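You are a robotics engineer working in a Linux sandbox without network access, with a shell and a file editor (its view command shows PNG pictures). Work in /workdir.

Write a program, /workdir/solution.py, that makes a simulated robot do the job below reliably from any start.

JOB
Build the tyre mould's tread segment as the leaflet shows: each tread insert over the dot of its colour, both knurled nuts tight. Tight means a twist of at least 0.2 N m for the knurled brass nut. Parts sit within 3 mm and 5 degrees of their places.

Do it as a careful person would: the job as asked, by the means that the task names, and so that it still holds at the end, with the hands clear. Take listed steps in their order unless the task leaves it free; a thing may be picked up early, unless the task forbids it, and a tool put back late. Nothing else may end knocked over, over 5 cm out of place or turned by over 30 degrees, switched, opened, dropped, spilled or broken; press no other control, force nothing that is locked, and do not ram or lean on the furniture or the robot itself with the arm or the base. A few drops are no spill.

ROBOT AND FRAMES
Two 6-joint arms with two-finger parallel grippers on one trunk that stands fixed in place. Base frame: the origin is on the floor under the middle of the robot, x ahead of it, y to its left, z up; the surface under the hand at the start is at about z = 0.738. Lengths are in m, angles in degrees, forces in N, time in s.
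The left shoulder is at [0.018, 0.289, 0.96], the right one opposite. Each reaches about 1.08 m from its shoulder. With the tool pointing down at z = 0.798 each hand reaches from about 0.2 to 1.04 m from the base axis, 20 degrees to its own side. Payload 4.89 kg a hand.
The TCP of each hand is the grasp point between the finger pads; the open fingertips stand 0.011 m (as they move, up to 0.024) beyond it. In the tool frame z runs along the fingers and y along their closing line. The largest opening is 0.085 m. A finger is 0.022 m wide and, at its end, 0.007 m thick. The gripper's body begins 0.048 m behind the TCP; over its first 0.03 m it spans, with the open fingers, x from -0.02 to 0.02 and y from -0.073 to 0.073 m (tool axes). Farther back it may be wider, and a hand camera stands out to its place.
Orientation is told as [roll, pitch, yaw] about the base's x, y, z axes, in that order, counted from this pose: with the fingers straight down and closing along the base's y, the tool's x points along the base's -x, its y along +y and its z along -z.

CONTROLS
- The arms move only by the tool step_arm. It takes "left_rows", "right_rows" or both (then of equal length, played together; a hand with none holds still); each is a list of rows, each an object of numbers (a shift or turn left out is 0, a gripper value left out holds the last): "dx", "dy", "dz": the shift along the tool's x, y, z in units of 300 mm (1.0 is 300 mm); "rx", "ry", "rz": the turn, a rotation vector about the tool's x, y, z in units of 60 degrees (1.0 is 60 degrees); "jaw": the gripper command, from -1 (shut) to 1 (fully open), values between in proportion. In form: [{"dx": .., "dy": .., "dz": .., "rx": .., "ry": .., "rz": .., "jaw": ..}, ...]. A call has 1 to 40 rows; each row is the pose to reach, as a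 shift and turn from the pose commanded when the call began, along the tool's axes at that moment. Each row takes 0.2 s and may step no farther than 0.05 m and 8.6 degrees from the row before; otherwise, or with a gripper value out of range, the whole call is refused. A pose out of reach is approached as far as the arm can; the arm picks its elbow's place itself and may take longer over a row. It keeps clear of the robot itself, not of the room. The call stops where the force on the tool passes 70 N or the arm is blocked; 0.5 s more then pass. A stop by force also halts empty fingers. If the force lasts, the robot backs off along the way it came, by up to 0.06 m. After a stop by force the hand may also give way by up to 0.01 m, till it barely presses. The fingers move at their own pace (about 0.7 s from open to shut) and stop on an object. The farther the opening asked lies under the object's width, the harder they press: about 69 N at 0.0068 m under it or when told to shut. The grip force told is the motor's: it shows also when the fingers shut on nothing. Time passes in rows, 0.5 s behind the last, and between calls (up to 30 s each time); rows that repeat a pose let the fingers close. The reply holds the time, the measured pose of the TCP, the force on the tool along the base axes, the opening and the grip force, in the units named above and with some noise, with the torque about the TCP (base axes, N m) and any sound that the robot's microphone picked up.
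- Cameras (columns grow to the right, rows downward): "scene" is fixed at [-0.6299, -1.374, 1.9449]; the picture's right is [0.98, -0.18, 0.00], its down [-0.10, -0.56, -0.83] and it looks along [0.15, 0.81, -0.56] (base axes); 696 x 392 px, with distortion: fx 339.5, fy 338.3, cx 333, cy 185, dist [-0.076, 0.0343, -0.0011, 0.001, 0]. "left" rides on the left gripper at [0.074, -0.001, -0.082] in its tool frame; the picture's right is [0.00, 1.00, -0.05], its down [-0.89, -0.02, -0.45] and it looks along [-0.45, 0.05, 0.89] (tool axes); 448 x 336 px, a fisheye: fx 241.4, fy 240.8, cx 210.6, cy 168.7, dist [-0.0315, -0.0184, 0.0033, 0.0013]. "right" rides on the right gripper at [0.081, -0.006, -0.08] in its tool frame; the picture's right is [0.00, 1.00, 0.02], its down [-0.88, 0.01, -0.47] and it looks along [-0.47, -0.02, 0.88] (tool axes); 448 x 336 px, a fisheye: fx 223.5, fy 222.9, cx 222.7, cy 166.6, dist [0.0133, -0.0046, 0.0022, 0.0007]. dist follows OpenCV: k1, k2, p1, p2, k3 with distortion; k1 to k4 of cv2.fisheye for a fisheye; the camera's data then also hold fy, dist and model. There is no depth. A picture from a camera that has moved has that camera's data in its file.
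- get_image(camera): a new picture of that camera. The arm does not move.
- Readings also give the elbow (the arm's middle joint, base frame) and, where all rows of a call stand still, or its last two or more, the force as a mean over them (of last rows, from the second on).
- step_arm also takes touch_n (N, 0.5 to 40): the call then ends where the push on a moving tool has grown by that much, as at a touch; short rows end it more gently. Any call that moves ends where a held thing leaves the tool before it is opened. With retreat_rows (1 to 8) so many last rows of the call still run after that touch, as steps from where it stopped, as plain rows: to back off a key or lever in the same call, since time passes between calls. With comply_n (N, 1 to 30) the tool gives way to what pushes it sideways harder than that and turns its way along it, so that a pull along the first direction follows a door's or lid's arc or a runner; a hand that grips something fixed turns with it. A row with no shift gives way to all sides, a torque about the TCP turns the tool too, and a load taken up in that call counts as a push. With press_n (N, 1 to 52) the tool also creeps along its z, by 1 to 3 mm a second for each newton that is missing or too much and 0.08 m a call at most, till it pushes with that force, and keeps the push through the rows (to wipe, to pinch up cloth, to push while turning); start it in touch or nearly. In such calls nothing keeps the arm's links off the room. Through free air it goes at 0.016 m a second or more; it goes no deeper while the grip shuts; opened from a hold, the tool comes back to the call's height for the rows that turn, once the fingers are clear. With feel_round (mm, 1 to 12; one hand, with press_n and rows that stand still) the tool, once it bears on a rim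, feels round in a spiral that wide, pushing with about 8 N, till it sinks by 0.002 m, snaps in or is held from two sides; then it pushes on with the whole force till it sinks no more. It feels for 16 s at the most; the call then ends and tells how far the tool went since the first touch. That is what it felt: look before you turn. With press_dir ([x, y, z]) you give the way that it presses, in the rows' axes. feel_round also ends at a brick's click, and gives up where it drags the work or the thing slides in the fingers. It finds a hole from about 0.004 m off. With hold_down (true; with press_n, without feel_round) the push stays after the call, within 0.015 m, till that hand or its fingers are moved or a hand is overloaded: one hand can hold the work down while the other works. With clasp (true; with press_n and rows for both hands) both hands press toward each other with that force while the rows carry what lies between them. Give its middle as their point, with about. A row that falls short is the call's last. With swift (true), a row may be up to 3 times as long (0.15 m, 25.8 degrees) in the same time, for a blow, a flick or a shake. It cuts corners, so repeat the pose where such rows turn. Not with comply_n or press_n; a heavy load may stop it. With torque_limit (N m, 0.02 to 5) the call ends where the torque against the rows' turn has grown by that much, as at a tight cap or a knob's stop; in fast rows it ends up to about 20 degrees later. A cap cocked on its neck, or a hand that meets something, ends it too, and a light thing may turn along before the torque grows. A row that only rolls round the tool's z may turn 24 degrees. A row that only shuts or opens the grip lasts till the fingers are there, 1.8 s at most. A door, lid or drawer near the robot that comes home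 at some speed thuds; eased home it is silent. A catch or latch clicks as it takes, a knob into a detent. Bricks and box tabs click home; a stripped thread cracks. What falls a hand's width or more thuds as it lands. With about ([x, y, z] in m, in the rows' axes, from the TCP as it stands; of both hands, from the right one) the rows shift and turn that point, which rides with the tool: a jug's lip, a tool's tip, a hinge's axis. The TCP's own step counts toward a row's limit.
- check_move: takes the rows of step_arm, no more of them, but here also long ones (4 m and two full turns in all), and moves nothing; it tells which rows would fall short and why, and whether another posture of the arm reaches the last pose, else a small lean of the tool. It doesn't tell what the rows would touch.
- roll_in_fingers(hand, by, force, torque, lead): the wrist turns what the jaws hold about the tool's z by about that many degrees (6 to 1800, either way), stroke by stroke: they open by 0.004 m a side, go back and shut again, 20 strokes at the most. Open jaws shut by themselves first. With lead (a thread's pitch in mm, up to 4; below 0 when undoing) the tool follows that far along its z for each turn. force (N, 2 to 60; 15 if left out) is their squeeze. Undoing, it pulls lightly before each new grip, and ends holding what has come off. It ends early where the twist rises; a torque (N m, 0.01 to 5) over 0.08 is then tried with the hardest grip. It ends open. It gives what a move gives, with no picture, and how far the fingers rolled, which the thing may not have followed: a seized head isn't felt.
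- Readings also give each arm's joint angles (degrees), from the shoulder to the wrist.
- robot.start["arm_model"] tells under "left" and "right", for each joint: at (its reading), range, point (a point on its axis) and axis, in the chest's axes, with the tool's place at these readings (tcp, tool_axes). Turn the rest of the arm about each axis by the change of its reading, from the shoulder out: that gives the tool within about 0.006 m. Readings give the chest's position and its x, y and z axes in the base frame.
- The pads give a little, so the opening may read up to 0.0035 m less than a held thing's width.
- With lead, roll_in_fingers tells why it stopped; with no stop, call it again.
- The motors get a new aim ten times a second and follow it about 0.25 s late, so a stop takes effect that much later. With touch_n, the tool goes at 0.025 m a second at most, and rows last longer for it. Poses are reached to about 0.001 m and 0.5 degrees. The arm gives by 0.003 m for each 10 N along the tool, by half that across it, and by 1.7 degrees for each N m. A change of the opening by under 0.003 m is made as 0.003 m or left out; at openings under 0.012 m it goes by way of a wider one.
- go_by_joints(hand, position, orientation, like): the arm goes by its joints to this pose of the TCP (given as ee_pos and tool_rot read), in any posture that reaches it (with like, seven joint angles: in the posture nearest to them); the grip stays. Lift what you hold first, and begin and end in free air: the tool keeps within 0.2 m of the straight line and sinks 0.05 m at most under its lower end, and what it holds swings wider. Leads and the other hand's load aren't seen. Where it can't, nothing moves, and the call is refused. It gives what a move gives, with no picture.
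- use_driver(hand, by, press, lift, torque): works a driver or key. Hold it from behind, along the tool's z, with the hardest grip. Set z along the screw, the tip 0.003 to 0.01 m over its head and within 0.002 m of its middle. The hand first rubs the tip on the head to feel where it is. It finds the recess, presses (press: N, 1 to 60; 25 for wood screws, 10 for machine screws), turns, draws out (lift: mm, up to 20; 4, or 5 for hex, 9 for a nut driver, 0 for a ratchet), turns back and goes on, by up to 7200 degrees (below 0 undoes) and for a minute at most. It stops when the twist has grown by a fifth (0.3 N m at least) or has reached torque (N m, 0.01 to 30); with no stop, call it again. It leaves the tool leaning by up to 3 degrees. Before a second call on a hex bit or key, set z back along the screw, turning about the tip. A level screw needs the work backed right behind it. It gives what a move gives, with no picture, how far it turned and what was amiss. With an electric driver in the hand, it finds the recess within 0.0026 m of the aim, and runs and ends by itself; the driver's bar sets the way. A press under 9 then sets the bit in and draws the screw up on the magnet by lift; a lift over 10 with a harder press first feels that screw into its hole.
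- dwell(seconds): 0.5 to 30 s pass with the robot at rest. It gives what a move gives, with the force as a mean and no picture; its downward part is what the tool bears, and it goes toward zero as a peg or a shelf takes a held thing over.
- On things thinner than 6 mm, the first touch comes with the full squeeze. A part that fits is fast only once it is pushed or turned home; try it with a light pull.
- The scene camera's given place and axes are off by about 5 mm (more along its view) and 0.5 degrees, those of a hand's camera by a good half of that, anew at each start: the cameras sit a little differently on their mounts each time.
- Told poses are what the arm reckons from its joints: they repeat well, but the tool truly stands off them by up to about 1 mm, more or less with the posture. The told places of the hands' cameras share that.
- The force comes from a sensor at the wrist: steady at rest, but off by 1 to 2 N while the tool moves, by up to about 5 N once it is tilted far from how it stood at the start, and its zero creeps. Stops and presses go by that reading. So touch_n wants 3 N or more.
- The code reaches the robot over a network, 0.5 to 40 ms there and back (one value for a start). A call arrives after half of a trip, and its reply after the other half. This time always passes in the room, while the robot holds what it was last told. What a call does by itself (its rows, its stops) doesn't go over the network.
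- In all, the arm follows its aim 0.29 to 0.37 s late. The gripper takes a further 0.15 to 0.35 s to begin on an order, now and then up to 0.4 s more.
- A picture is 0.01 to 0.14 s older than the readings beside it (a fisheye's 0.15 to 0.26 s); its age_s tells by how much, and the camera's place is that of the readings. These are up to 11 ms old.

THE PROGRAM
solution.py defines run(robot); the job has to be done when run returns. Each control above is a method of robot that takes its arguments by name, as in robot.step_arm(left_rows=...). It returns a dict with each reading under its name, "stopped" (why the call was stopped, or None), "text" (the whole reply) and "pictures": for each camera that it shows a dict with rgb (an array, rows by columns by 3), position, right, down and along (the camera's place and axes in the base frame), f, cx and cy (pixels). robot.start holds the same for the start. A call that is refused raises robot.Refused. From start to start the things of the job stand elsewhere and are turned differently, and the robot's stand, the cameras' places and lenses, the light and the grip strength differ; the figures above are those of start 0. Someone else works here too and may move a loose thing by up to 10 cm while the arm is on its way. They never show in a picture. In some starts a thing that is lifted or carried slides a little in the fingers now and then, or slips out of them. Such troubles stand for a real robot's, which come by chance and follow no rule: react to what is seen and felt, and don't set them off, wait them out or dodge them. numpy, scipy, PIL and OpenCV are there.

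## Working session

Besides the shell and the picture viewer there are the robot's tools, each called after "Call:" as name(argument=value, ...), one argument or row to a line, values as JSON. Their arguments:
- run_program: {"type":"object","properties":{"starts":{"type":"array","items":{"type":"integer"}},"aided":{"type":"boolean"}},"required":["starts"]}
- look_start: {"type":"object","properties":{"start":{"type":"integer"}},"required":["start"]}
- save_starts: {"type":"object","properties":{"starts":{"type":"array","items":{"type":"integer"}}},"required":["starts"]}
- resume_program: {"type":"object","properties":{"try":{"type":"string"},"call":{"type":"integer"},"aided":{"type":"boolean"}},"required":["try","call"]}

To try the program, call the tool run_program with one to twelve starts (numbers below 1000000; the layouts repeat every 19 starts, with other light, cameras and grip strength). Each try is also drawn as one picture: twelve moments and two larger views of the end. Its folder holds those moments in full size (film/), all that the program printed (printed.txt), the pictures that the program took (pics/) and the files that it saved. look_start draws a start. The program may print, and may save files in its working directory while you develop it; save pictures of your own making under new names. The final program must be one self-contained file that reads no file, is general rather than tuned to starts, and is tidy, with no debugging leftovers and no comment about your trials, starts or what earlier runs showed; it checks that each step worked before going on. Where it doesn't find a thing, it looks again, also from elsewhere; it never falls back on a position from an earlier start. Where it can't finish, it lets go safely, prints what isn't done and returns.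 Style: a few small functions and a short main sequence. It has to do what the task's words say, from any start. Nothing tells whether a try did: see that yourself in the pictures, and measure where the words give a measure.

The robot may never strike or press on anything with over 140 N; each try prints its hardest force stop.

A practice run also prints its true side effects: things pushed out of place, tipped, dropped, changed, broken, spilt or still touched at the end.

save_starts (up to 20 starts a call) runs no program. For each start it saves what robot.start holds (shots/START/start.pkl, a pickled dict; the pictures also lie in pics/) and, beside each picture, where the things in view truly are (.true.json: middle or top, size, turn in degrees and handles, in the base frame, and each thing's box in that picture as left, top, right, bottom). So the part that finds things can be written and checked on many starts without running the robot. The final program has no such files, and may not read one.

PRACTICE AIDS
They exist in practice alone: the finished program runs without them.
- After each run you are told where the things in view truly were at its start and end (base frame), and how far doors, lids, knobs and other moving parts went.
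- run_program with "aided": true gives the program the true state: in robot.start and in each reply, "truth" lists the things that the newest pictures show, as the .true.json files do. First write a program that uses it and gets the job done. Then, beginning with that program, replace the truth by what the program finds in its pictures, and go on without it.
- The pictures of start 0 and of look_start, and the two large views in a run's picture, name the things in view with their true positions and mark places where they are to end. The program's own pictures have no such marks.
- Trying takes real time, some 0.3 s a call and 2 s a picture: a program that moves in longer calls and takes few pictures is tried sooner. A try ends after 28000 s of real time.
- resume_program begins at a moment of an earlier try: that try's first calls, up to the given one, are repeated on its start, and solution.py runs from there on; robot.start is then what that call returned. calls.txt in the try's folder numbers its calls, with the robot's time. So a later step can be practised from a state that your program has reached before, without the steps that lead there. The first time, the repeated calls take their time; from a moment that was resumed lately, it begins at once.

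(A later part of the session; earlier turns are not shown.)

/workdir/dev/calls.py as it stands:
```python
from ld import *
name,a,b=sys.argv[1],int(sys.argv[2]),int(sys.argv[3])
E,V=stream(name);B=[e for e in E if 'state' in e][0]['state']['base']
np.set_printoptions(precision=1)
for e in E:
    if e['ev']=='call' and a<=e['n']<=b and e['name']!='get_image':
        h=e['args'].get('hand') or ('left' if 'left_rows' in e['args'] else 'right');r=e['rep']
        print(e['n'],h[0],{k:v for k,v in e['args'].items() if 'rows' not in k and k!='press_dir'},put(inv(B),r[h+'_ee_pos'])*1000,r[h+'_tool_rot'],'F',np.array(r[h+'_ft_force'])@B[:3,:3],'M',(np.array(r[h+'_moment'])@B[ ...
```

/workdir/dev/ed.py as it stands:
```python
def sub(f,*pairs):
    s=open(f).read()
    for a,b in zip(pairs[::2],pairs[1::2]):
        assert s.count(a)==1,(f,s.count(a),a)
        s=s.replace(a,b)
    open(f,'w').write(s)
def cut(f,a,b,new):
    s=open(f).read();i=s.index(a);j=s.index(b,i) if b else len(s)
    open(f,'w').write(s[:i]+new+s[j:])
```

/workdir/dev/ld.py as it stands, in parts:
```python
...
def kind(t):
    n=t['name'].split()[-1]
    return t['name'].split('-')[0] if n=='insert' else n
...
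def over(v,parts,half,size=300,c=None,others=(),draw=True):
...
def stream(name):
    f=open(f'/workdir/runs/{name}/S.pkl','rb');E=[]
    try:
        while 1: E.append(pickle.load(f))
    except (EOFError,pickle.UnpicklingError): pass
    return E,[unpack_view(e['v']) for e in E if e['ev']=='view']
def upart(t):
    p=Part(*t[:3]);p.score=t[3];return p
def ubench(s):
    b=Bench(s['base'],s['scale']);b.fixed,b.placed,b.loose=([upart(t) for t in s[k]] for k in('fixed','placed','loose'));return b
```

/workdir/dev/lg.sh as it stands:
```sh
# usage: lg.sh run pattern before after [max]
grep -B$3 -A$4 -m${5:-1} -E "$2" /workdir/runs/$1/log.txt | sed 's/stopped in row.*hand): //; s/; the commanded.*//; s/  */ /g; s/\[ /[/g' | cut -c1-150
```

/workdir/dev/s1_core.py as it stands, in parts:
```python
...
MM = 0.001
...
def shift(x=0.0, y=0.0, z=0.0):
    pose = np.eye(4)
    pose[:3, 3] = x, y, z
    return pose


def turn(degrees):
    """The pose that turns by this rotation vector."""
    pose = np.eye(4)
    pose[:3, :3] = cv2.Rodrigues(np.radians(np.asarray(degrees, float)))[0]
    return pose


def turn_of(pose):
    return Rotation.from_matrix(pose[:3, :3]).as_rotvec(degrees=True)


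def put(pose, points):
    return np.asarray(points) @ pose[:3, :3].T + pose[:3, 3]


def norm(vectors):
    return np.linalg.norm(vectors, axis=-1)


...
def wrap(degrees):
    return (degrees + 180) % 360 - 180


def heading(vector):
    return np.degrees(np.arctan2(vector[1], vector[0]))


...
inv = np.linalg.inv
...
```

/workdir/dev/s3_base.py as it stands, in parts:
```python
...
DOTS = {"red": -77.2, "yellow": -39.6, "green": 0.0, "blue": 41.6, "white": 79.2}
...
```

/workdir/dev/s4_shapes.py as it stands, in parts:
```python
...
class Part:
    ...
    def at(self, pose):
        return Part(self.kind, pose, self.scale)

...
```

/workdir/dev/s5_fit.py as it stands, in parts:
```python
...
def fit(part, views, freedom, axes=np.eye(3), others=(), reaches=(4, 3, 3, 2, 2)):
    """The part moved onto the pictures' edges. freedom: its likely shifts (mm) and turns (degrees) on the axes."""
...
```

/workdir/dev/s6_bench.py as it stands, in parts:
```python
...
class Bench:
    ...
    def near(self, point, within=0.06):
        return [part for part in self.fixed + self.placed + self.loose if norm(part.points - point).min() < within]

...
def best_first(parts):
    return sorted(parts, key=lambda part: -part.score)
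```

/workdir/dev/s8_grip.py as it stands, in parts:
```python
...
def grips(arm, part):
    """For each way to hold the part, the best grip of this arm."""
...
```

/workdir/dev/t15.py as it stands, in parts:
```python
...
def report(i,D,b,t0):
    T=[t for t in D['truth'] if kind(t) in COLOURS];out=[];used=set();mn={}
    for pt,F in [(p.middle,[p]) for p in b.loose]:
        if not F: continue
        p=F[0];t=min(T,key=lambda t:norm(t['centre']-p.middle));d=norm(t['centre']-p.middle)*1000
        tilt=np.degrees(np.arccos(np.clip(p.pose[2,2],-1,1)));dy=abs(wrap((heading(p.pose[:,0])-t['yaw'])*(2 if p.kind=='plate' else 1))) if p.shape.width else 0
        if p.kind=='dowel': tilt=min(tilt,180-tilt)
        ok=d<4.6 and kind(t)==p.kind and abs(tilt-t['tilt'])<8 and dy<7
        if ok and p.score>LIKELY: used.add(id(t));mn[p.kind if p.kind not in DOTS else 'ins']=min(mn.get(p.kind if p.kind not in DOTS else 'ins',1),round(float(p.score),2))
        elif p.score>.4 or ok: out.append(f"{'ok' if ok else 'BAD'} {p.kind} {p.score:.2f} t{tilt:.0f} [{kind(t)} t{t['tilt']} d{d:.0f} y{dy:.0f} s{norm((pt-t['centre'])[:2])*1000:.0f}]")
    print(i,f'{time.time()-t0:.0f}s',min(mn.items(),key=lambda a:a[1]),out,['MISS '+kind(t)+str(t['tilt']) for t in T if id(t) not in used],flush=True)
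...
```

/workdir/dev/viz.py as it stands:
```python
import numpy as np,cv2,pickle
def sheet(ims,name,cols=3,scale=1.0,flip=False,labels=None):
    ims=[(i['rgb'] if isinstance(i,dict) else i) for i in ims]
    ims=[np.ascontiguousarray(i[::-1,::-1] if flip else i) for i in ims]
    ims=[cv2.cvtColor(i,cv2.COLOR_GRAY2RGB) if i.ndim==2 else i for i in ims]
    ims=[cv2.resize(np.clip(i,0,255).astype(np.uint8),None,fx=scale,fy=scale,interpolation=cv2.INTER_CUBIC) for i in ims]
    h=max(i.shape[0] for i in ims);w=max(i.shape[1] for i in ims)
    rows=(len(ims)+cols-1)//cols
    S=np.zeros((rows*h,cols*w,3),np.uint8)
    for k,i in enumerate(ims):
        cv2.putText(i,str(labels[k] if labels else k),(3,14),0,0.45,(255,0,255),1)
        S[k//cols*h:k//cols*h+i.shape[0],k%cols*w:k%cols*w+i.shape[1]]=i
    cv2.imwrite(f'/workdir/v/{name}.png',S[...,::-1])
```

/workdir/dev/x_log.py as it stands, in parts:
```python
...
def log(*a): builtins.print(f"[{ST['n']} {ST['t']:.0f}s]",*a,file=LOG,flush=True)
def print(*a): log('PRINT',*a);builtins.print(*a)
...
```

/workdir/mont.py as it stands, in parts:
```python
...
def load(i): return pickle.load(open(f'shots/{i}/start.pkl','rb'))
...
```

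```bash
cd /workdir/dev; python calls.py 013_start4 343 375
```

```text
343 r {} [-57.9  39.8  85. ] [0.0, -0.1, -0.9] F [0.3 1.  0.2] M [-13.   1.   4.] 0.0096 59.8 
345 r {'touch_n': 5} [-57.9  39.8  43.9] [0.0, 0.0, -1.4] F [-0.6  0.9  0.2] M [-12. -13.   4.] 0.0096 59.9 
346 r {'touch_n': 5} [-57.9  40.1  36.8] [0.0, 0.0, -1.4] F [-0.3  0.9  0. ] M [-7. -3.  5.] 0.0096 60.0 row 4 (right hand): the force on the tool changed by as muc
347 r {'press_n': 12} [-58.1  40.5  36.4] [0.0, -0.2, -1.4] F [ 1.3  0.4 13.4] M [-14. -11.   4.] 0.0096 59.4 
348 r {} [-58.   40.6  36.3] [0.0, -0.1, -1.4] F [-0.2  0.7  0.1] M [-10.  -6.   3.] 0.018 0.0 
349 r {} [-57.8  40.2  63.9] [0.1, 0.2, -1.4] F [-0.6  0.5 -0.6] M [ -7. -12.   1.] 0.018 0.1 
350 r {} [-58.   40.3  68.7] [0.1, 0.3, -1.4] F [-0.3  0.7 -0.5] M [-10.  -8.   0.] 0.0 47.7 
351 r {'touch_n': 5} [-57.7  39.5  47.9] [-0.4, -0.2, -1.4] F [-1.  -0.   1.1] M [-7. -9.  2.] 0.0 47.9 row 7 (right hand): the force on the tool changed by as muc
352 r {'press_n': 20} [-59.   40.8  46.8] [-0.2, -0.4, -1.4] F [ 0.1 -1.8 20.9] M [-11.  -4.   2.] 0.0 49.5 
353 r {'press_n': 52} [-59.4  41.4  42.8] [-0.1, -0.7, -1.3] F [ 2.4 -6.5 51.8] M [-44. -12.   6.] 0.0 49.2 
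354 r {'press_n': 52} [-59.3  41.1  42.1] [-0.1, -0.8, -1.3] F [ 2.5 -6.8 51.8] M [-37. -12.   7.] 0.0 49.5 
355 r {} [-57.1  40.1  45. ] [-0.4, -0.2, -1.4] F [-1.1  0.6  0.3] M [ -9. -17.   0.] 0.0 48.1 
356 r {} [-57.1  40.1  69.6] [-0.4, -0.3, -1.4] F [-0.3  0.6 -0.8] M [-9. -8.  1.] 0.0 48.3 
357 r {} [ 537.8 -193.7  226. ] [0.2, 0.1, 0.2] F [-0.8  0.7 -0.4] M [-14. -14.   2.] 0.0 47.9 
358 r {} [-57.8  40.4  68.8] [-0.2, 0.0, -1.3] F [-0.3  0.2 -0.2] M [-4. -8.  3.] 0.0 48.3 
359 r {'touch_n': 5} [-57.5  40.1  42.2] [-0.2, 0.0, -1.3] F [-0.   0.2  1.4] M [-3. -4.  5.] 0.0 49.8 row 8 (right hand): the force on the tool changed by as muc
360 r {'press_n': 20} [-57.5  40.1  42. ] [-0.1, 0.0, -1.3] F [ 3.2 -4.  19.9] M [-21.  -8.   5.] 0.0 49.7 
361 r {'press_n': 52} [-57.7  40.2  41.4] [0.0, 0.1, -1.1] F [  8.9 -11.6  52.9] M [-54. -15.  11.] 0.0 49.7 
362 r {'press_n': 52} [-57.7  40.3  41.3] [0.1, 0.1, -1.1] F [  8.6 -11.1  50.8] M [-54. -12.  10.] 0.0 50.0 
363 r {} [-57.4  40.4  45.8] [-0.2, 0.0, -1.3] F [-0.5  0.3 -0.3] M [ -6. -10.   1.] 0.0 48.1 
364 r {} [-57.5  40.1  68.6] [-0.2, 0.0, -1.3] F [-1.3  0.1 -0.1] M [ -2. -20.   1.] 0.0 47.4 
365 r {} [ 537.  -196.   228.4] [0.1, 0.0, -0.3] F [-0.2  0.5 -0.3] M [-8. -4.  1.] 0.0 48.3 
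366 r {} [-59.2  36.9  67.4] [0.1, 0.1, -0.8] F [-0.   0.3 -0.2] M [-4. -3.  2.] 0.0 48.3 
367 r {'touch_n': 5} [-57.7  39.7  41.3] [0.1, 0.1, -1.3] F [-0.2  0.2  1. ] M [ 1. -5.  4.] 0.0 49.8 row 8 (right hand): the force on the tool changed by as muc
368 r {'press_n': 20} [-57.7  39.6  41.1] [0.2, 0.1, -1.2] F [ 3.3 -4.2 19.9] M [-18.  -7.   4.] 0.0 49.4 
369 r {'press_n': 52} [-57.6  39.8  40.9] [0.3, 0.1, -1.1] F [  8.4 -11.2  50.7] M [-49. -13.   9.] 0.0 50.1 
370 r {'press_n': 52} [-57.6  39.8  40.5] [0.3, 0.1, -1.1] F [  8.7 -12.   52.5] M [-48. -14.   9.] 0.0 49.6 
371 r {} [-57.7  39.8  40.8] [0.1, 0.1, -1.2] F [ 0.8 -1.3  7.1] M [-6. -7.  5.] 0.0 49.9 
372 r {} [-57.6  39.7  66.3] [0.1, 0.1, -1.3] F [ 0.3  0.2 -0.2] M [-4.  2.  0.] 0.0 47.8 
373 r {} [ 537.2 -196.   227.6] [-0.1, 0.0, -0.2] F [-0.2  1.2 -0.4] M [-19.  -5.   3.] 0.0 48.1 
374 r {} [-58.7 -41.3  69.8] [0.2, 0.1, -1.2] F [-0.1  0.8 -0.2] M [-12.  -3.   2.] 0.0 48.3 
375 r {'touch_n': 5} [-58.1 -39.3  35.1] [0.2, 0.1, -1.2] F [-0.5 -0.   0.1] M [ 0. -9.  3.] 0.0 48.0 
```

```bash
cd /workdir/dev; python calls.py 013_start4 511 521; python calls.py 013_start4 538 545;  python - <<'E'
from ld import *
E,V=stream('013_start4')
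for e in E:
    if e['ev']=='call' and e['n'] in (518,543,568,119): print(e['rep']['stopped'], [ {k:round(v,4) for k,v in r.items()} for r in list(e['args'].values())[0][:2]], len(list(e['args'].values())[0]))
E
bash lg.sh 013_start4 "way plate" 2 14 1; echo; python calls.py 013_start17 84 88;  python calls.py 013_start17 98 101
```

```text
511 r {} [  95.3 -126.2   84.5] [-0.4, -0.1, 77.6] F [-0.9 -0.1 -0.2] M [ -1. -15.   3.] 0.0287 0.1 
512 r {'touch_n': 5} [  95.1 -125.9   25.9] [-0.2, -0.5, 77.1] F [-0.6  0.6 -0.2] M [ -9. -11.   3.] 0.0287 0.1 
513 r {} [  95.  -126.    24.6] [-0.2, -0.5, 77.1] F [-0.4  0.7 -0.1] M [-11.  -8.   3.] 0.0287 0.1 
514 r {} [  95.  -126.2   24.7] [-0.2, -0.5, 77.1] F [-0.8 -0.2  1.6] M [-27. -43.  -5.] 0.0171 59.0 
515 r {} [  94.5 -125.9   86.6] [-0.2, -0.5, 77.1] F [-0.   0.5 -4.2] M [-7. -3.  2.] 0.0171 60.0 
516 r {} [ 0.  37.7 95.3] [0.2, 0.0, 88.8] F [-0.5  0.1 -3.9] M [-2. -8.  3.] 0.0171 59.4 
518 r {'touch_n': 5} [ 0.  38.2 94.1] [0.2, -0.2, 88.8] F [-0.5  0.4 -2.8] M [ -7. -11.   2.] 0.0171 60.1 row 3 (right hand): the force on the tool changed by as muc
519 r {} [-193.1 -102.6   83.8] [-0.2, -0.3, -0.2] F [-0.2 -0.  -3.5] M [-2. -6.  4.] 0.0171 59.6 
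520 r {'touch_n': 5} [-193.2 -102.7   24.7] [-0.1, -0.3, -0.2] F [-0.3  0.2 -2.7] M [-3. -7.  5.] 0.0171 59.8 row 15 (right hand): the force on the tool changed by as mu
521 r {} [-193.2 -102.7   24.7] [-0.1, -0.3, -0.2] F [-0.3  0.2  0. ] M [-4. -7.  4.] 0.0261 0.1 
538 l {'touch_n': 5} [-193.  -102.5   25.6] [-0.1, -0.2, -0.1] F [-0.9  0.5  0.4] M [-13. -14.   2.] 0.0287 0.0 
539 l {} [-193.  -102.6   25.7] [-0.1, -0.2, -0.1] F [-1.  -0.7  0.7] M [ 15. -10.   6.] 0.0171 59.3 
540 l {} [-193.2 -103.    87. ] [-0.1, -0.2, -0.1] F [-0.9  0.3 -4.4] M [ -7. -13.   1.] 0.0171 59.7 
541 l {} [ 0.5 38.1 96.8] [0.3, -0.1, -90.9] F [-0.4  0.6 -2.8] M [-11.  -6.   1.] 0.0171 59.7 
543 l {'touch_n': 5} [ 0.8 38.8 94.8] [0.3, -0.3, -90.9] F [-1.2  0.5 -2.4] M [ -9. -25.   1.] 0.0171 60.1 row 3 (left hand): the force on the tool changed by as much
544 l {} [-195.  -102.1   88.2] [0.2, 0.5, -0.2] F [-0.4  0.5 -3.1] M [-9. -5.  1.] 0.0171 59.8 
545 l {'touch_n': 5} [-193.2 -103.1   25.6] [0.2, 0.0, -0.2] F [-0.6  0.2 -2.3] M [ -5. -10.   3.] 0.0171 59.4 row 16 (left hand): the force on the tool changed by as muc
stopped in row 7 (left hand): the force on the tool changed by as much as was asked; the commanded pose now lies on the row's line, as far along as the tool got [{'dx': -0.0002, 'dy': -0.0, 'dz': 0.0154, 'rx': 0.0003, 'ry': 0.0, 'rz': -0.0002}, {'dx': -0.0003, 'dy': -0.0, 'dz': 0.0308, 'rx': 0.0006, 'ry': 0.0, 'rz': -0.0003}] 8
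stopped in row 3 (right hand): the force on the tool changed by as much as was asked; the commanded pose now lies on the row's line, as far along as the tool got [{'dx': 0.0, 'dy': -0.0003, 'dz': 0.0162, 'rx': 0.0006, 'ry': -0.0, 'rz': 0.0002}, {'dx': 0.0, 'dy': -0.0006, 'dz': 0.0325, 'rx': 0.0011, 'ry': -0.0, 'rz': 0.0003}] 8
stopped in row 3 (left hand): the force on the tool changed by as much as was asked; the commanded pose now lies on the row's line, as far along as the tool got [{'dx': 0.0001, 'dy': -0.0001, 'dz': 0.0166, 'rx': 0.0008, 'ry': 0.0003, 'rz': 0.0009}, {'dx': 0.0002, 'dy': -0.0002, 'dz': 0.0332, 'rx': 0.0017, 'ry': 0.0006, 'rz': 0.0019}] 8
stopped in row 3 (left hand): the force on the tool changed by as much as was asked; the commanded pose now lies on the row's line, as far along as the tool got [{'dx': 0.0004, 'dy': 0.0001, 'dz': 0.0164, 'rx': 0.0008, 'ry': 0.0, 'rz': -0.0002}, {'dx': 0.0008, 'dy': 0.0002, 'dz': 0.0328, 'rx': 0.0017, 'ry': 0.0, 'rz': -0.0003}] 8
[475 907s] inspect plate ABSENT T:[95.4 -161.8 -20.7] y168 t0/0
[482 920s] revise plate 0.85 -> plate 0.77 3 at [-118.8 -127.9 3. ] T:[0.2 -0.2 0.2] y-1 t0/0
[482 920s] == way plate l0w17.4l0 l7w17.4l0 direct
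[485 930s] shut 0.0 -> 17.1 F59.8 [1. 1. -0.2] [0. 0. 0. -0. -0. 0.]
[488 935s] hold w17.1 T:[0.6 -0.3 0.8] y0 t0/0
[493 942s] creep [-0.2 -0.2 -20.9 -0.2 0.1 0. ] [2.8 1.2 -3.5]
[494 944s] press 12 [-0.4 -0.1 -20.9 -0.1 0.1 0. ] [1.2 2.5 9.3] 
[495 944s] hold w17.1 T:[0.2 -0.3 0.6] y0 t0/0
[496 949s] press 18 4 [1. 1.6 -1.5 -0.6 -0. 0. ] [0.2 0.8 0.8] it sank and bears again, or is held from two sides
[503 959s] inspect plate ABSENT T:[-1.2 2.1 0.3] y-180 t0/0
[510 971s] revise plate 0.78 -> plate 0.83 3 at [95. -125.8 2.7] T:[-0.2 -0.4 0.5] y-0 t0/0
[510 971s] == way plate r0w17.4l0 r7w17.4l0 direct
[514 982s] shut 0.0 -> 17.1 F59.0 [-0.2 0.8 1.6] [0. 0.2 -0.1 -0. -0. -0. ]
[517 986s] hold w17.1 T:[-0.2 -0.3 0.2] y-180 t1/0
[518 987s] creep [-0. -0.1 -28. -0.2 -0.2 -0.1] [0.4 0.5 -2.8]
[518 987s] PRINT Trying again: something is in the way of the plate.
[520 996s] creep [-0.5 0.1 -3.1 0.1 -0.3 0.2] [0.2 0.3 -2.7]

84 l {} [-226.   173.1   54.5] [0.1, 0.0, 13.3] F [0.2 0.1 0. ] M [ 0.  5. -2.] 0.0853 0.0 
86 l {} [-149.5  141.8   60.9] [-0.1, 17.5, 10.0] F [0.9 0.8 0.3] M [-11.  14.  -4.] 0.0611 0.0 
87 l {} [-673.6 -270.2  226.2] [0.4, 0.2, -0.1] F [0.7 0.2 0.2] M [-3.  9. -2.] 0.0611 0.1 
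88 l {} [13.1 50.3 85.8] [-0.4, 0.0, 13.3] F [-0.  -0.1  0.1] M [-1.  0.  1.] 0.0853 0.1 
98 l {} [-226.2  173.1   55.2] [0.1, 0.1, 13.3] F [ 0.8 -0.1  0.3] M [ 1. 12. -1.] 0.0853 0.0 
100 l {} [-149.6  142.2   60.6] [0.0, 17.3, 9.9] F [0.6 1.1 0.6] M [-12.  11.  -1.] 0.0611 0.1 
101 l {} [-672.3 -271.9  224.9] [-0.1, 0.3, 0.2] F [0.2 0.1 0.4] M [-1.  3.  2.] 0.0611 0.0 
```

```bash
cd /workdir/dev; cat > t35.py <<'E'
from ld import *
for name in sys.argv[1:]:
    f=open(f'/workdir/runs/{name}/S.pkl','rb');last={};out=[];grips=[];first={}
    try:
        while 1:
            e=pickle.load(f)
            if e['ev']!='call': continue
            r=e['rep']
            for h in('left','right'):
                if r.get(h+'_finger_force',0)>10: grips.append((e['n'],np.array(r[h+'_ee_pos'])))
            T=r.get('truth') or []
            cnt=collections.Counter(t['name'] for t in T)
            for t in T:
                k=t['name'];c=np.array(t['centre'])
                if k in last:
                    n0,c0,y0=last[k];d=norm(c-c0)
                    if 'carrier' in k or 'base' in k:
                        if d>.0005 or abs(wrap(t['yaw']-y0))>.4: out.append(f"{e['n']}:CAR{(c-c0)[:2]*1000}{wrap(t['yaw']-y0):.0f}")
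                        else: continue
                    elif d>.012 and not any(n>=n0-3 and norm((p-c0))<.07 for n,p in grips): out.append(f"{n0}-{e['n']}:{k}{((c-c0)*1000).round()}")
                last[k]=e['n'],c,t['yaw']
    except EOFError: pass
    print(name,*out)
print(list(last))
E
python t35.py $(cd ../runs; ls -d 013_*)
```

```text
Traceback (most recent call last):
  File "/workdir/dev/t35.py", line 21, in <module>
    last[k]=e['n'],c,t['yaw']
                     ~^^^^^^^
KeyError: 'yaw'
```

```bash
cd /workdir/dev; sed -i "s/t\['yaw'\]/t.get('yaw',0)/g" t35.py; python t35.py $(cd ../runs; ls -d 013_*) | cut -c1-900
```

```text
013_start0 1-1:brass stud pin[-339.  -97.    7.] 1-1:brass stud pin[-5. 82.  0.] 1-1:brass stud pin[ 3. 42.  0.] 1-1:steel dowel[-125. -232.   11.] 1-1:steel dowel[ 85. 207.   0.] 1-1:steel dowel[-68. -62.   0.] 1-1:blue shoulder plate[ -48. -209.    0.] 1-2:brass stud pin[341. -27.  -7.] 2-2:brass stud pin[-339.  -97.    7.] 2-2:brass stud pin[-5. 82.  0.] 2-2:brass stud pin[ 3. 42.  0.] 1-2:steel dowel[108.  87. -11.] 2-2:steel dowel[-125. -232.   11.] 2-2:steel dowel[ 85. 207.   0.] 2-2:steel dowel[-68. -62.   0.] 1-2:blue shoulder plate[ 48. 209.   0.] 2-2:blue shoulder plate[ -48. -209.    0.] 2-3:brass stud pin[341. -27.  -7.] 3-3:brass stud pin[-339.  -97.    7.] 3-3:brass stud pin[-5. 82.  0.] 3-3:brass stud pin[ 3. 42.  0.] 2-3:steel dowel[108.  87. -11.] 3-3:steel dowel[-125. -232.   11.] 3-3:steel dowel[ 85. 207.   0.] 3-3:steel dowel[-68. -62.   0.] 2-3:blue shoulder plate[ 4
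013_start1 1-1:brass stud pin[ 108. -107.   12.] 1-1:brass stud pin[188.  62.   0.] 1-1:brass stud pin[-323.  -63.  -12.] 1-1:steel dowel[199. -70. -21.] 1-1:steel dowel[ -54. -160.   10.] 1-1:steel dowel[  11. -103.    0.] 1-1:blue shoulder plate[ -51. -273.    0.] 1-2:brass stud pin[ 27. 108.   0.] 2-2:brass stud pin[ 108. -107.   12.] 2-2:brass stud pin[188.  62.   0.] 2-2:brass stud pin[-323.  -63.  -12.] 1-2:steel dowel[-156.  333.   11.] 2-2:steel dowel[199. -70. -21.] 2-2:steel dowel[ -54. -160.   10.] 2-2:steel dowel[  11. -103.    0.] 1-2:blue shoulder plate[ 51. 273.   0.] 2-2:blue shoulder plate[ -51. -273.    0.] 2-3:brass stud pin[ 27. 108.   0.] 3-3:brass stud pin[ 108. -107.   12.] 3-3:brass stud pin[188.  62.   0.] 3-3:brass stud pin[-323.  -63.  -12.] 2-3:steel dowel[-156.  333.   11.] 3-3:steel dowel[199. -70. -21.] 3-3:steel dowel[ -54. -160.   10.] 3-3:steel dowel[  1
013_start14 1-1:brass stud pin[-192.  -84.    0.] 1-1:brass stud pin[35. 51.  0.] 1-1:brass stud pin[-95.  74. -12.] 1-1:steel dowel[ 18. -27.   0.] 1-1:steel dowel[92. 76.  0.] 1-1:steel dowel[-198.   19.  -11.] 1-1:blue shoulder plate[  77. -222.    1.] 1-2:brass stud pin[252. -41.  12.] 2-2:brass stud pin[-192.  -84.    0.] 2-2:brass stud pin[35. 51.  0.] 2-2:brass stud pin[-95.  74. -12.] 1-2:steel dowel[ 88. -68.  11.] 2-2:steel dowel[ 18. -27.   0.] 2-2:steel dowel[92. 76.  0.] 2-2:steel dowel[-198.   19.  -11.] 1-2:blue shoulder plate[-77. 222.  -1.] 2-2:blue shoulder plate[  77. -222.    1.] 2-3:brass stud pin[252. -41.  12.] 3-3:brass stud pin[-192.  -84.    0.] 3-3:brass stud pin[35. 51.  0.] 3-3:brass stud pin[-95.  74. -12.] 2-3:steel dowel[ 88. -68.  11.] 3-3:steel dowel[ 18. -27.   0.] 3-3:steel dowel[92. 76.  0.] 3-3:steel dowel[-198.   19.  -11.] 2-3:blue shoulder plate[-
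013_start17 1-1:brass stud pin[-37. -21.   0.] 1-1:brass stud pin[-52.  41. -18.] 1-1:steel dowel[-288. -155.    9.] 1-1:steel dowel[240. 177.  11.] 1-1:steel dowel[-177. -136.    0.] 1-1:blue shoulder plate[  44. -167.    0.] 1-1:black end clamp[-109.   29.   12.] 1-2:brass stud pin[ 89. -20.  18.] 2-2:brass stud pin[-37. -21.   0.] 2-2:brass stud pin[-52.  41. -18.] 1-2:steel dowel[225. 114. -20.] 2-2:steel dowel[-288. -155.    9.] 2-2:steel dowel[240. 177.  11.] 2-2:steel dowel[-177. -136.    0.] 1-2:blue shoulder plate[-44. 167.   0.] 1-2:black end clamp[109. -29. -12.] 2-2:blue shoulder plate[  44. -167.    0.] 2-2:black end clamp[-109.   29.   12.] 2-3:brass stud pin[242. 204.   0.] 3-3:brass stud pin[-153. -224.   18.] 3-3:brass stud pin[-37. -21.   0.] 3-3:brass stud pin[-52.  41. -18.] 2-3:steel dowel[225. 114. -20.] 3-3:steel dowel[-288. -155.    9.] 3-3:steel dowel[240. 177.  
013_start18 1-1:brass stud pin[266. 290. -11.] 1-1:brass stud pin[-222. -258.   11.] 1-1:brass stud pin[212. 188. -11.] 1-1:steel dowel[-171.   90.    0.] 1-1:steel dowel[220.  46. -11.] 1-1:steel dowel[-36.  36.  11.] 1-1:blue shoulder plate[ -36. -192.    0.] 1-2:brass stud pin[-256. -220.   11.] 2-2:brass stud pin[266. 290. -11.] 2-2:brass stud pin[-222. -258.   11.] 2-2:brass stud pin[212. 188. -11.] 1-2:steel dowel[ -13. -172.    0.] 2-2:steel dowel[-171.   90.    0.] 2-2:steel dowel[220.  46. -11.] 2-2:steel dowel[-36.  36.  11.] 1-2:blue shoulder plate[ 36. 192.   0.] 2-2:blue shoulder plate[ -36. -192.    0.] 2-3:brass stud pin[-256. -220.   11.] 3-3:brass stud pin[266. 290. -11.] 3-3:brass stud pin[-222. -258.   11.] 3-3:brass stud pin[212. 188. -11.] 2-3:steel dowel[ -13. -172.    0.] 3-3:steel dowel[-171.   90.    0.] 3-3:steel dowel[220.  46. -11.] 3-3:steel dowel[-36.  36.  
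013_start2 1-1:brass stud pin[240.  95.   0.] 1-1:brass stud pin[-267. -263.  -12.] 1-1:brass stud pin[ -2. 210.   0.] 1-1:steel dowel[85. 53. 11.] 1-1:steel dowel[-61.  19.   0.] 1-1:steel dowel[249. 161. -11.] 1-1:blue shoulder plate[ -13. -223.    0.] 1-2:brass stud pin[ 29. -42.  12.] 2-2:brass stud pin[240.  95.   0.] 2-2:brass stud pin[-267. -263.  -12.] 2-2:brass stud pin[ -2. 210.   0.] 1-2:steel dowel[-273. -233.    0.] 2-2:steel dowel[85. 53. 11.] 2-2:steel dowel[-61.  19.   0.] 2-2:steel dowel[249. 161. -11.] 1-2:blue shoulder plate[ 13. 223.   0.] 2-2:blue shoulder plate[ -13. -223.    0.] 2-3:brass stud pin[ 29. -42.  12.] 3-3:brass stud pin[240.  95.   0.] 3-3:brass stud pin[-267. -263.  -12.] 3-3:brass stud pin[ -2. 210.   0.] 2-3:steel dowel[-273. -233.    0.] 3-3:steel dowel[85. 53. 11.] 3-3:steel dowel[-61.  19.   0.] 3-3:steel dowel[249. 161. -11.] 2-3:blue shoulder pl
013_start3 1-1:brass stud pin[ 165. -323.    0.] 1-1:brass stud pin[-190.   98.    0.] 1-1:brass stud pin[-55. -37. -11.] 1-1:steel dowel[-302.   63.  -11.] 1-1:steel dowel[ -33. -280.    0.] 1-1:steel dowel[139.  41.  11.] 1-1:blue shoulder plate[ -41. -207.    0.] 1-2:brass stud pin[ 80. 262.  11.] 2-2:brass stud pin[ 165. -323.    0.] 2-2:brass stud pin[-190.   98.    0.] 2-2:brass stud pin[-55. -37. -11.] 1-2:steel dowel[196. 176.   0.] 2-2:steel dowel[-302.   63.  -11.] 2-2:steel dowel[ -33. -280.    0.] 2-2:steel dowel[139.  41.  11.] 1-2:blue shoulder plate[ 41. 207.   0.] 2-2:blue shoulder plate[ -41. -207.    0.] 2-3:brass stud pin[ 80. 262.  11.] 3-3:brass stud pin[ 165. -323.    0.] 3-3:brass stud pin[-190.   98.    0.] 3-3:brass stud pin[-55. -37. -11.] 2-3:steel dowel[196. 176.   0.] 3-3:steel dowel[-302.   63.  -11.] 3-3:steel dowel[ -33. -280.    0.] 3-3:steel dowel[139.  
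013_start4 1-1:brass stud pin[-198.  -13.    0.] 1-1:brass stud pin[-29. -54. -12.] 1-1:brass stud pin[-21. -26.   0.] 1-1:steel dowel[144. 136.   0.] 1-1:steel dowel[  24. -245.    0.] 1-1:steel dowel[ 16. 171. -12.] 1-1:blue shoulder plate[  -3. -214.    0.] 1-2:brass stud pin[248.  93.  12.] 2-2:brass stud pin[-198.  -13.    0.] 2-2:brass stud pin[-29. -54. -12.] 2-2:brass stud pin[-21. -26.   0.] 1-2:steel dowel[-184.  -62.   12.] 2-2:steel dowel[144. 136.   0.] 2-2:steel dowel[  24. -245.    0.] 2-2:steel dowel[ 16. 171. -12.] 1-2:blue shoulder plate[  3. 214.   0.] 2-2:blue shoulder plate[  -3. -214.    0.] 2-3:brass stud pin[248.  93.  12.] 3-3:brass stud pin[-198.  -13.    0.] 3-3:brass stud pin[-29. -54. -12.] 3-3:brass stud pin[-21. -26.   0.] 2-3:steel dowel[-184.  -62.   12.] 3-3:steel dowel[144. 136.   0.] 3-3:steel dowel[  24. -245.    0.] 3-3:steel dowel[ 16. 171. -12.] 2-
013_start5 1-1:brass stud pin[-262. -270.    0.] 1-1:brass stud pin[294. 134.   0.] 1-1:brass stud pin[-53. 101.  11.] 1-1:steel dowel[121.  -9.  11.] 1-1:steel dowel[  63. -256.    0.] 1-1:steel dowel[-111.   68.  -11.] 1-1:blue shoulder plate[  78. -182.    2.] 1-2:brass stud pin[ 21.  35. -11.] 2-2:brass stud pin[-262. -270.    0.] 2-2:brass stud pin[294. 134.   0.] 2-2:brass stud pin[-53. 101.  11.] 1-2:steel dowel[-73. 197.   0.] 2-2:steel dowel[121.  -9.  11.] 2-2:steel dowel[  63. -256.    0.] 2-2:steel dowel[-111.   68.  -11.] 1-2:blue shoulder plate[-78. 182.  -2.] 2-2:blue shoulder plate[  78. -182.    2.] 2-3:brass stud pin[ 21.  35. -11.] 3-3:brass stud pin[-262. -270.    0.] 3-3:brass stud pin[294. 134.   0.] 3-3:brass stud pin[-53. 101.  11.] 2-3:steel dowel[-73. 197.   0.] 3-3:steel dowel[121.  -9.  11.] 3-3:steel dowel[  63. -256.    0.] 3-3:steel dowel[-111.   68.  -11.]
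013_start6 1-1:brass stud pin[ 224. -193.   11.] 1-1:brass stud pin[ 79. 127. -11.] 1-1:brass stud pin[-275.  -45.    0.] 1-1:steel dowel[-239.  -17.  -12.] 1-1:steel dowel[329. -53.   0.] 1-1:steel dowel[-307.   38.   -9.] 1-1:blue shoulder plate[  32. -250.    0.] 1-2:brass stud pin[-28. 111.   0.] 2-2:brass stud pin[ 224. -193.   11.] 2-2:brass stud pin[ 79. 127. -11.] 2-2:brass stud pin[-275.  -45.    0.] 1-2:steel dowel[217.  32.  21.] 2-2:steel dowel[-239.  -17.  -12.] 2-2:steel dowel[329. -53.   0.] 2-2:steel dowel[-307.   38.   -9.] 1-2:blue shoulder plate[-32. 250.   0.] 2-2:blue shoulder plate[  32. -250.    0.] 2-3:brass stud pin[-28. 111.   0.] 3-3:brass stud pin[ 224. -193.   11.] 3-3:brass stud pin[ 79. 127. -11.] 3-3:brass stud pin[-275.  -45.    0.] 2-3:steel dowel[217.  32.  21.] 3-3:steel dowel[-239.  -17.  -12.] 3-3:steel dowel[329. -53.   0.] 3-3:steel dowel[-307.   3
013_start7 1-1:brass stud pin[186. 180. -11.] 1-1:brass stud pin[ -48. -202.   11.] 1-1:brass stud pin[-198.   89.    0.] 1-1:steel dowel[247. -60.  11.] 1-1:steel dowel[ 8. 63.  0.] 1-1:steel dowel[  37. -118.  -11.] 1-1:blue shoulder plate[  49. -192.    2.] 1-2:brass stud pin[ 60. -67.   0.] 2-2:brass stud pin[186. 180. -11.] 2-2:brass stud pin[ -48. -202.   11.] 2-2:brass stud pin[-198.   89.    0.] 1-2:steel dowel[-292.  115.    0.] 2-2:steel dowel[247. -60.  11.] 2-2:steel dowel[ 8. 63.  0.] 2-2:steel dowel[  37. -118.  -11.] 1-2:blue shoulder plate[-49. 192.  -2.] 2-2:blue shoulder plate[  49. -192.    2.] 2-3:brass stud pin[ 60. -67.   0.] 3-3:brass stud pin[186. 180. -11.] 3-3:brass stud pin[ -48. -202.   11.] 3-3:brass stud pin[-198.   89.    0.] 2-3:steel dowel[-292.  115.    0.] 3-3:steel dowel[247. -60.  11.] 3-3:steel dowel[ 8. 63.  0.] 3-3:steel dowel[  37. -118.  -11.] 2-
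013_start8 1-1:brass stud pin[ 206. -157.   12.] 1-1:brass stud pin[-225.  -18.  -12.] 1-1:brass stud pin[ 51. -23.  12.] 1-1:steel dowel[-43.  11. -12.] 1-1:steel dowel[289.  92.  12.] 1-1:steel dowel[ -57. -178.    0.] 1-1:blue shoulder plate[  34. -254.    0.] 1-2:brass stud pin[-32. 198. -12.] 2-2:brass stud pin[ 206. -157.   12.] 2-2:brass stud pin[-225.  -18.  -12.] 2-2:brass stud pin[ 51. -23.  12.] 1-2:steel dowel[-189.   75.    0.] 2-2:steel dowel[-43.  11. -12.] 2-2:steel dowel[289.  92.  12.] 2-2:steel dowel[ -57. -178.    0.] 1-2:blue shoulder plate[-34. 254.   0.] 2-2:blue shoulder plate[  34. -254.    0.] 2-3:brass stud pin[-32. 198. -12.] 3-3:brass stud pin[ 206. -157.   12.] 3-3:brass stud pin[-225.  -18.  -12.] 3-3:brass stud pin[ 51. -23.  12.] 2-3:steel dowel[-189.   75.    0.] 3-3:steel dowel[-43.  11. -12.] 3-3:steel dowel[289.  92.  12.] 3-3:steel dowel[ -57. -178. 
['red-dot tread insert', 'brass stud pin', 'yellow-dot tread insert', 'green-dot tread insert', 'blue-dot tread insert', 'white-dot tread insert', 'steel dowel', 'blue shoulder plate', 'black end clamp', 'knurled brass nut', 'mould carrier', 'mould kit board', 'mould leaflet', 'teal work t-shirt', 'grey tote']
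```

```bash
cd /workdir/dev; python - <<'E'
from ed import *
sub('t35.py',"""            for t in T:
                k=t['name'];c""","""            seen=collections.Counter()
            for t in T:
                if cnt[t['name']]!={'pin':4,'dowel':4,'plate':2,'clamp':2,'nut':2}.get(kind(t),1): continue
                seen[t['name']]+=1;k=kind(t)+str(seen[t['name']]);c""","print(list(last))\n","")
E
python t35.py $(cd ../runs; ls -d 013_*) | cut -c1-500
```

```text
013_start0 655:CAR[1. 0.]0
013_start1
013_start14 81-82:red1[-22.  50.   0.] 556:CAR[0. 1.]0 660:CAR[1. 0.]0 769:CAR[ 0. -1.]0
013_start17 258-259:white1[-35. -67.   0.]
013_start18
013_start2
013_start3 79-80:red1[74. 52. -6.]
013_start4
013_start5 79-80:red1[14. 54.  0.]
013_start6 519:CAR[ 0. -1.]0
013_start7 81-82:red1[-34.  53.   0.] 560:CAR[0. 1.]0 606:CAR[ 0. -1.]0 608:CAR[1. 0.]0 618:CAR[-1.  0.]0 620:CAR[ 4. -6.]-2
013_start8 420-421:nut2[-42. -57.   0.]
```

```bash
cd /workdir/dev; python calls.py 013_start4 487 498; cat > t36.py <<'E'
from ld import *
name,n=sys.argv[1],int(sys.argv[2])
E,V=stream(name)
e=[e for e in E if e['ev']=='confirm' and e['n']<=n][-1]
b=ubench(e['state']);goal=upart(e['part']);views=V[e['first']:e['first']+3];others=b.near(goal.middle)
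S=[fit(goal.at(shift(z=p*MM)@goal.pose),views,[2,2,2,1,1,1],others=others) for p in(0,4,8)]
for s in S: m=inv(goal.pose)@s.pose;print(m[:3,3]*1000,turn_of(m),s.score)
for t in views[1].truth:
    c=put(inv(b.base),t['centre'])*1000
    if abs(c[0])<150 and abs(c[1])<60: print(kind(t),c,round(wrap(t.get('yaw',0)-heading(b.base[:,0])),1),t.get('tilt'),t.get('size'))
print(b.scale)
sheet([over(v,[best_first(S)[0]],float(sys.argv[3]),500,others=others) for v in views],'a',3)
E
python t36.py 013_start4 503 .11
```

```text
487 l {} [ 0.7 38.3 96.8] [-0.2, 0.2, -91.2] F [-0.6  0.2 -2.9] M [ -5. -10.   2.] 0.0171 59.4 
489 l {'touch_n': 5} [ 0.  37.9 66.4] [0.2, -0.2, -91.2] F [-0.6  0.5 -3. ] M [-10.  -7.   1.] 0.0171 59.4 
490 l {} [ 0.  37.6 67.7] [0.2, -0.1, -91.2] F [-0.4  0.2 -3.2] M [-4. -6. -1.] 0.0171 59.6 
491 l {'touch_n': 5} [-0.  36.4 67.6] [-0.1, -0.1, -91.3] F [-0.8  2.2 -3.6] M [  5. -13.  -2.] 0.0171 59.8 
492 l {} [-0.  36.3 67.6] [0.0, -0.2, -91.3] F [-0.9  3.3 -4. ] M [  8. -12.  -1.] 0.0171 59.5 
493 l {'touch_n': 5} [ 0.1 36.1 67.6] [0.2, -0.1, -91.3] F [-1.3  2.8 -3.5] M [  5. -16.   3.] 0.0171 59.8 row 3 (left hand): the force on the tool changed by as much
494 l {'press_n': 12} [ 0.3 36.2 67.6] [0.1, -0.1, -91.3] F [-2.5  1.1  9.3] M [-11.  -4.   2.] 0.0171 59.3 
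496 l {'press_n': 18, 'feel_round': 4} [-1.1 37.9 48.2] [0.6, -0.2, -91.3] F [-0.8  0.2  0.8] M [-15.  -0.   1.] 0.0171 59.8 row 6 (left hand): it sank and bears again, or is held from
497 l {} [-1.  37.8 47.3] [0.6, -0.2, -91.3] F [-0.1  0.7  0.2] M [-14.  -4.   2.] 0.0261 0.1 
498 l {} [85.  86.2 89.6] [-0.3, -0.3, -1.3] F [-0.2  0.1 -0.1] M [-4. -2.  0.] 0.0853 0.0 
[-2.38  2.1   2.23] [2.39 1.62 1.67] 0.576050560745749
[-1.53  4.6  -0.25] [ 2.83  0.04 -0.04] 0.7301607045988413
[-1.54  4.65 -0.17] [ 2.95  0.04 -0.04] 0.732970994446261
red [-76.41   1.25  18.26] 0.2 0 [0.041, 0.052, 0.036]
pin [-76.41   1.25  31.26] -160.8 0 [0.012, 0.012, 0.026]
yellow [-39.39   1.05  14.26] 0.2 0 [0.031, 0.052, 0.029]
pin [-39.42   2.05  24.26] -54.8 0 [0.012, 0.012, 0.026]
green [-1.4   1.87 12.26] 0.2 0 [0.044, 0.052, 0.025]
blue [39.61  1.76 15.26] 0.2 0 [0.035, 0.052, 0.03]
pin [39.63  0.76 24.26] 19.2 0 [0.012, 0.012, 0.026]
white [75.62  1.54 18.26] 0.2 0 [0.037, 0.052, 0.036]
pin [75.62  1.54 32.26] -23.8 0 [0.012, 0.012, 0.026]
dowel [56.83 38.14  2.26] -73.8 5 [0.01, 0.01, 0.027]
dowel [-59.21  38.63   3.26] 71.2 4 [0.01, 0.01, 0.027]
dowel [-59.66 -33.4    4.26] 143.2 6 [0.01, 0.01, 0.027]
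dowel [ 56.38 -33.89   2.26] 44.2 4 [0.01, 0.01, 0.027]
plate [-1.18 37.88 24.26] -179.8 0 [0.19, 0.017, 0.048]
0.9658578664004777
```

View /workdir/v/a.png

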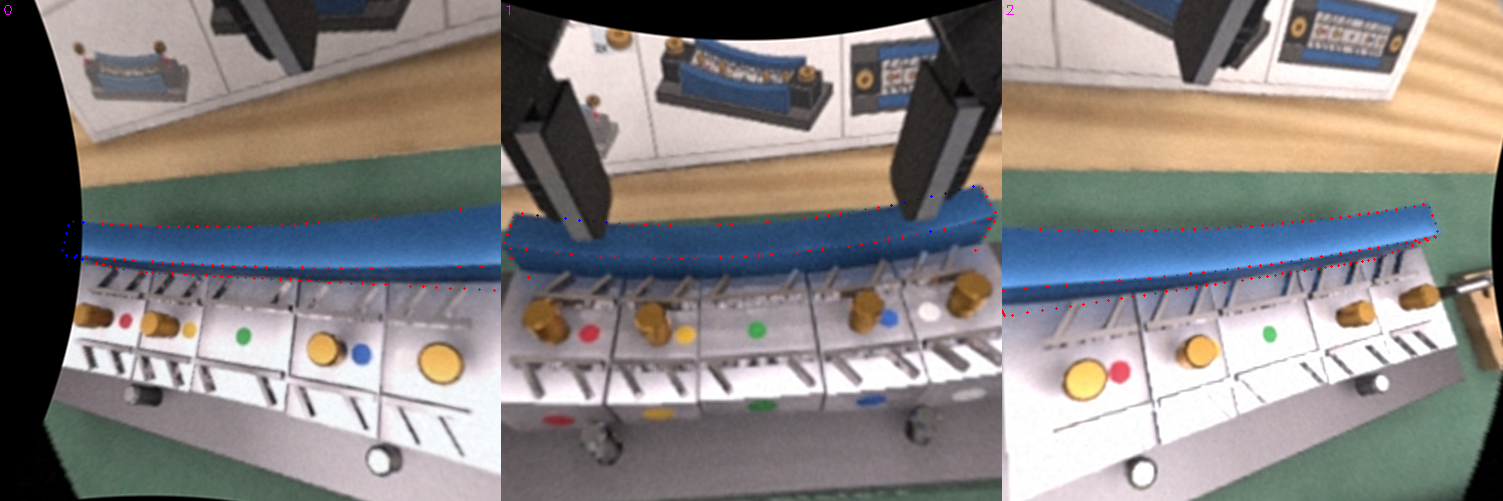

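```bash
cd /workdir/dev; cat > fin.py <<'E'
from ld import *
for name in sys.argv[1:]:
    f=open(f'/workdir/runs/{name}/S.pkl','rb');last={}
    try:
        while 1:
            e=pickle.load(f)
            if e['ev']!='call': continue
            T=e['rep'].get('truth') or []
            for k in set(map(kind,T)):
                L=[t for t in T if kind(t)==k]
                if len(L)=={'pin':4,'dowel':4,'plate':2,'clamp':2,'nut':2}.get(k,1): last[k]=L,e['n']
    except EOFError: pass
    c=last['carrier'][0][0];B=shift(*c['centre'])@turn(c['yaw']*Z)
    if put(inv(B),last['red'][0][0]['centre'])[0]>0: B=B@turn(180*Z)
    print(name,*[f"{k[:3]}:"+' '.join('(%.0f %.0f %.0f'%tuple(put(inv(B),t['centre'])*1000)+(f" t{t['tilt']}" if t.get('tilt') else '')+')' for t in last[k][0]) for k in(*DOTS,'pin','dowel','plate','clamp','nut')],'dowel seen at',last['dowel'][1])
E
python fin.py 013_start{0,2,3,6,8,14}
```

```text
013_start0 red:(-74 -1 2) yel:(-38 -0 -1) gre:(0 -0 -3) blu:(39 -1 -1) whi:(75 0 2) pin:(75 0 16) (-74 -1 15) (39 -1 9) (-38 -0 8) dow:(-58 35 -13 t5) (-57 -35 -13 t4) (56 37 -12 t6) (57 -34 -13 t4) pla:(-1 36 8) (-1 -35 8) cla:(-110 -1 6) (109 0 6) nut:(-115 -1 34) (115 -0 34) dowel seen at 547
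013_start2 red:(-73 1 3) yel:(-38 1 -1) gre:(0 1 -3) blu:(40 0 0) whi:(75 -0 3) pin:(-74 0 16) (40 0 9) (76 -0 16) (-38 1 9) dow:(-58 36 -13 t4) (58 35 -13 t2) (180 -148 -23) (-58 -35 -13 t2) pla:(-0 -35 9) (-0 36 9) cla:(-110 1 6) (110 0 6) nut:(-115 1 35) (115 -0 35) dowel seen at 366
013_start3 red:(-73 0 2) yel:(-37 0 -1) gre:(-0 0 -3) blu:(39 -0 -1) whi:(75 0 2) pin:(-36 1 8) (-73 0 15) (39 -0 8) (74 -0 16) dow:(56 35 -13 t3) (57 -34 -13 t4) (-57 35 -13 t4) (-56 -34 -13 t4) pla:(0 -34 8) (-0 35 8) cla:(107 0 6) (-109 -0 6) nut:(-114 0 33) (113 -0 33) dowel seen at 679
013_start6 red:(-75 1 3) yel:(-38 1 -1) gre:(0 0 -3) blu:(40 -0 0) whi:(77 -0 3) pin:(-39 1 9) (-75 1 16) (77 -0 17) (40 -0 9) dow:(58 36 -13 t5) (-59 -35 -13 t3) (-59 36 -13 t3) (59 -35 -13 t175) pla:(-0 36 9) (-1 -35 9) cla:(-112 2 6) (112 0 6) nut:(118 -0 35) (-118 1 35) dowel seen at 525
013_start8 red:(-77 -1 3) yel:(-39 -0 -1) gre:(-1 0 -3) blu:(41 0 0) whi:(78 -0 3) pin:(-40 -0 9) (-77 0 17) (78 -0 17) (41 0 10) dow:(-60 -36 -13 t4) (-59 37 -13 t4) (59 -37 44 t2) (59 37 -13 t3) pla:(-0 37 9) (-1 -36 9) cla:(114 1 7) (-115 0 7) nut:(-120 0 36) (119 1 36) dowel seen at 430
013_start14 red:(-75 0 3) yel:(-38 -0 -1) gre:(0 0 -3) blu:(39 0 0) whi:(76 1 3) pin:(-38 -0 9) (76 1 16) (-75 0 16) (39 -1 9) dow:(-59 -36 -13 t3) (57 35 -13 t3) (-58 35 -13 t4) (57 -35 -12 t4) pla:(-0 -35 9) (-1 35 9) cla:(-111 1 6) (111 0 6) nut:(-117 -1 35) (116 -0 35) dowel seen at 489
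```

```bash
cd /workdir/dev; cat > t37.py <<'E'
from ld import *
np.set_printoptions(precision=1)
for name in sys.argv[1:]:
    f=open(f'/workdir/runs/{name}/S.pkl','rb');B=None;car=None;P={'left':[],'right':[]};last={}
    try:
        while 1:
            e=pickle.load(f)
            if 'state' in e and B is None: B=e['state']['base'];k=e['state']['scale']
            if e['ev']!='call': continue
            r=e['rep']
            for t in r.get('truth') or []:
                if kind(t)=='carrier' and car is None: car=t
                if kind(t) in DOTS and e['n']<420: last[kind(t)]=t['centre']
    except EOFError: pass
    ins=[put(inv(B),c)[:2]*1000-[DOTS[q]*k,0] for q,c in last.items()];ins=[a for a in ins if norm(a)<5]
    print(name,'car',put(inv(B),car['centre'])*1000,round(wrap(2*(car['yaw']-heading(B[:,0])))/2,1),'ins',np.mean(ins,0),open(f'/workdir/runs/{name}/log.txt').readline().split('] ',2)[2].replace('array','').replace(' ','')[:150])
E
python t37.py $(cd ../runs; ls -d 013_*)
```

```text
013_start0 car [-0.   0.4 15.2] -0.2 ins [0.2 0.4] 0.9533[([-0.3,1.8,-5.7,-0.6,-0.,-0.1]),([-0.8,-0.5,-2.8,-0.1,-0.2,-0.2])][-0.2-0.20.60.0.0.1]leaflet[7.164.-32.40.0.93.]
Traceback (most recent call last):
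  File "/workdir/dev/t37.py", line 16, in <module>
    print(name,'car',put(inv(B),car['centre'])*1000,round(wrap(2*(car['yaw']-heading(B[:,0])))/2,1),'ins',np.mean(ins,0),open(f'/workdir/runs/{name}/log.txt').readline().split('] ',2)[2].replace('array','').replace(' ','')[:150])
                                ~~~^^^^^^^^^^
TypeError: 'NoneType' object is not subscriptable
```

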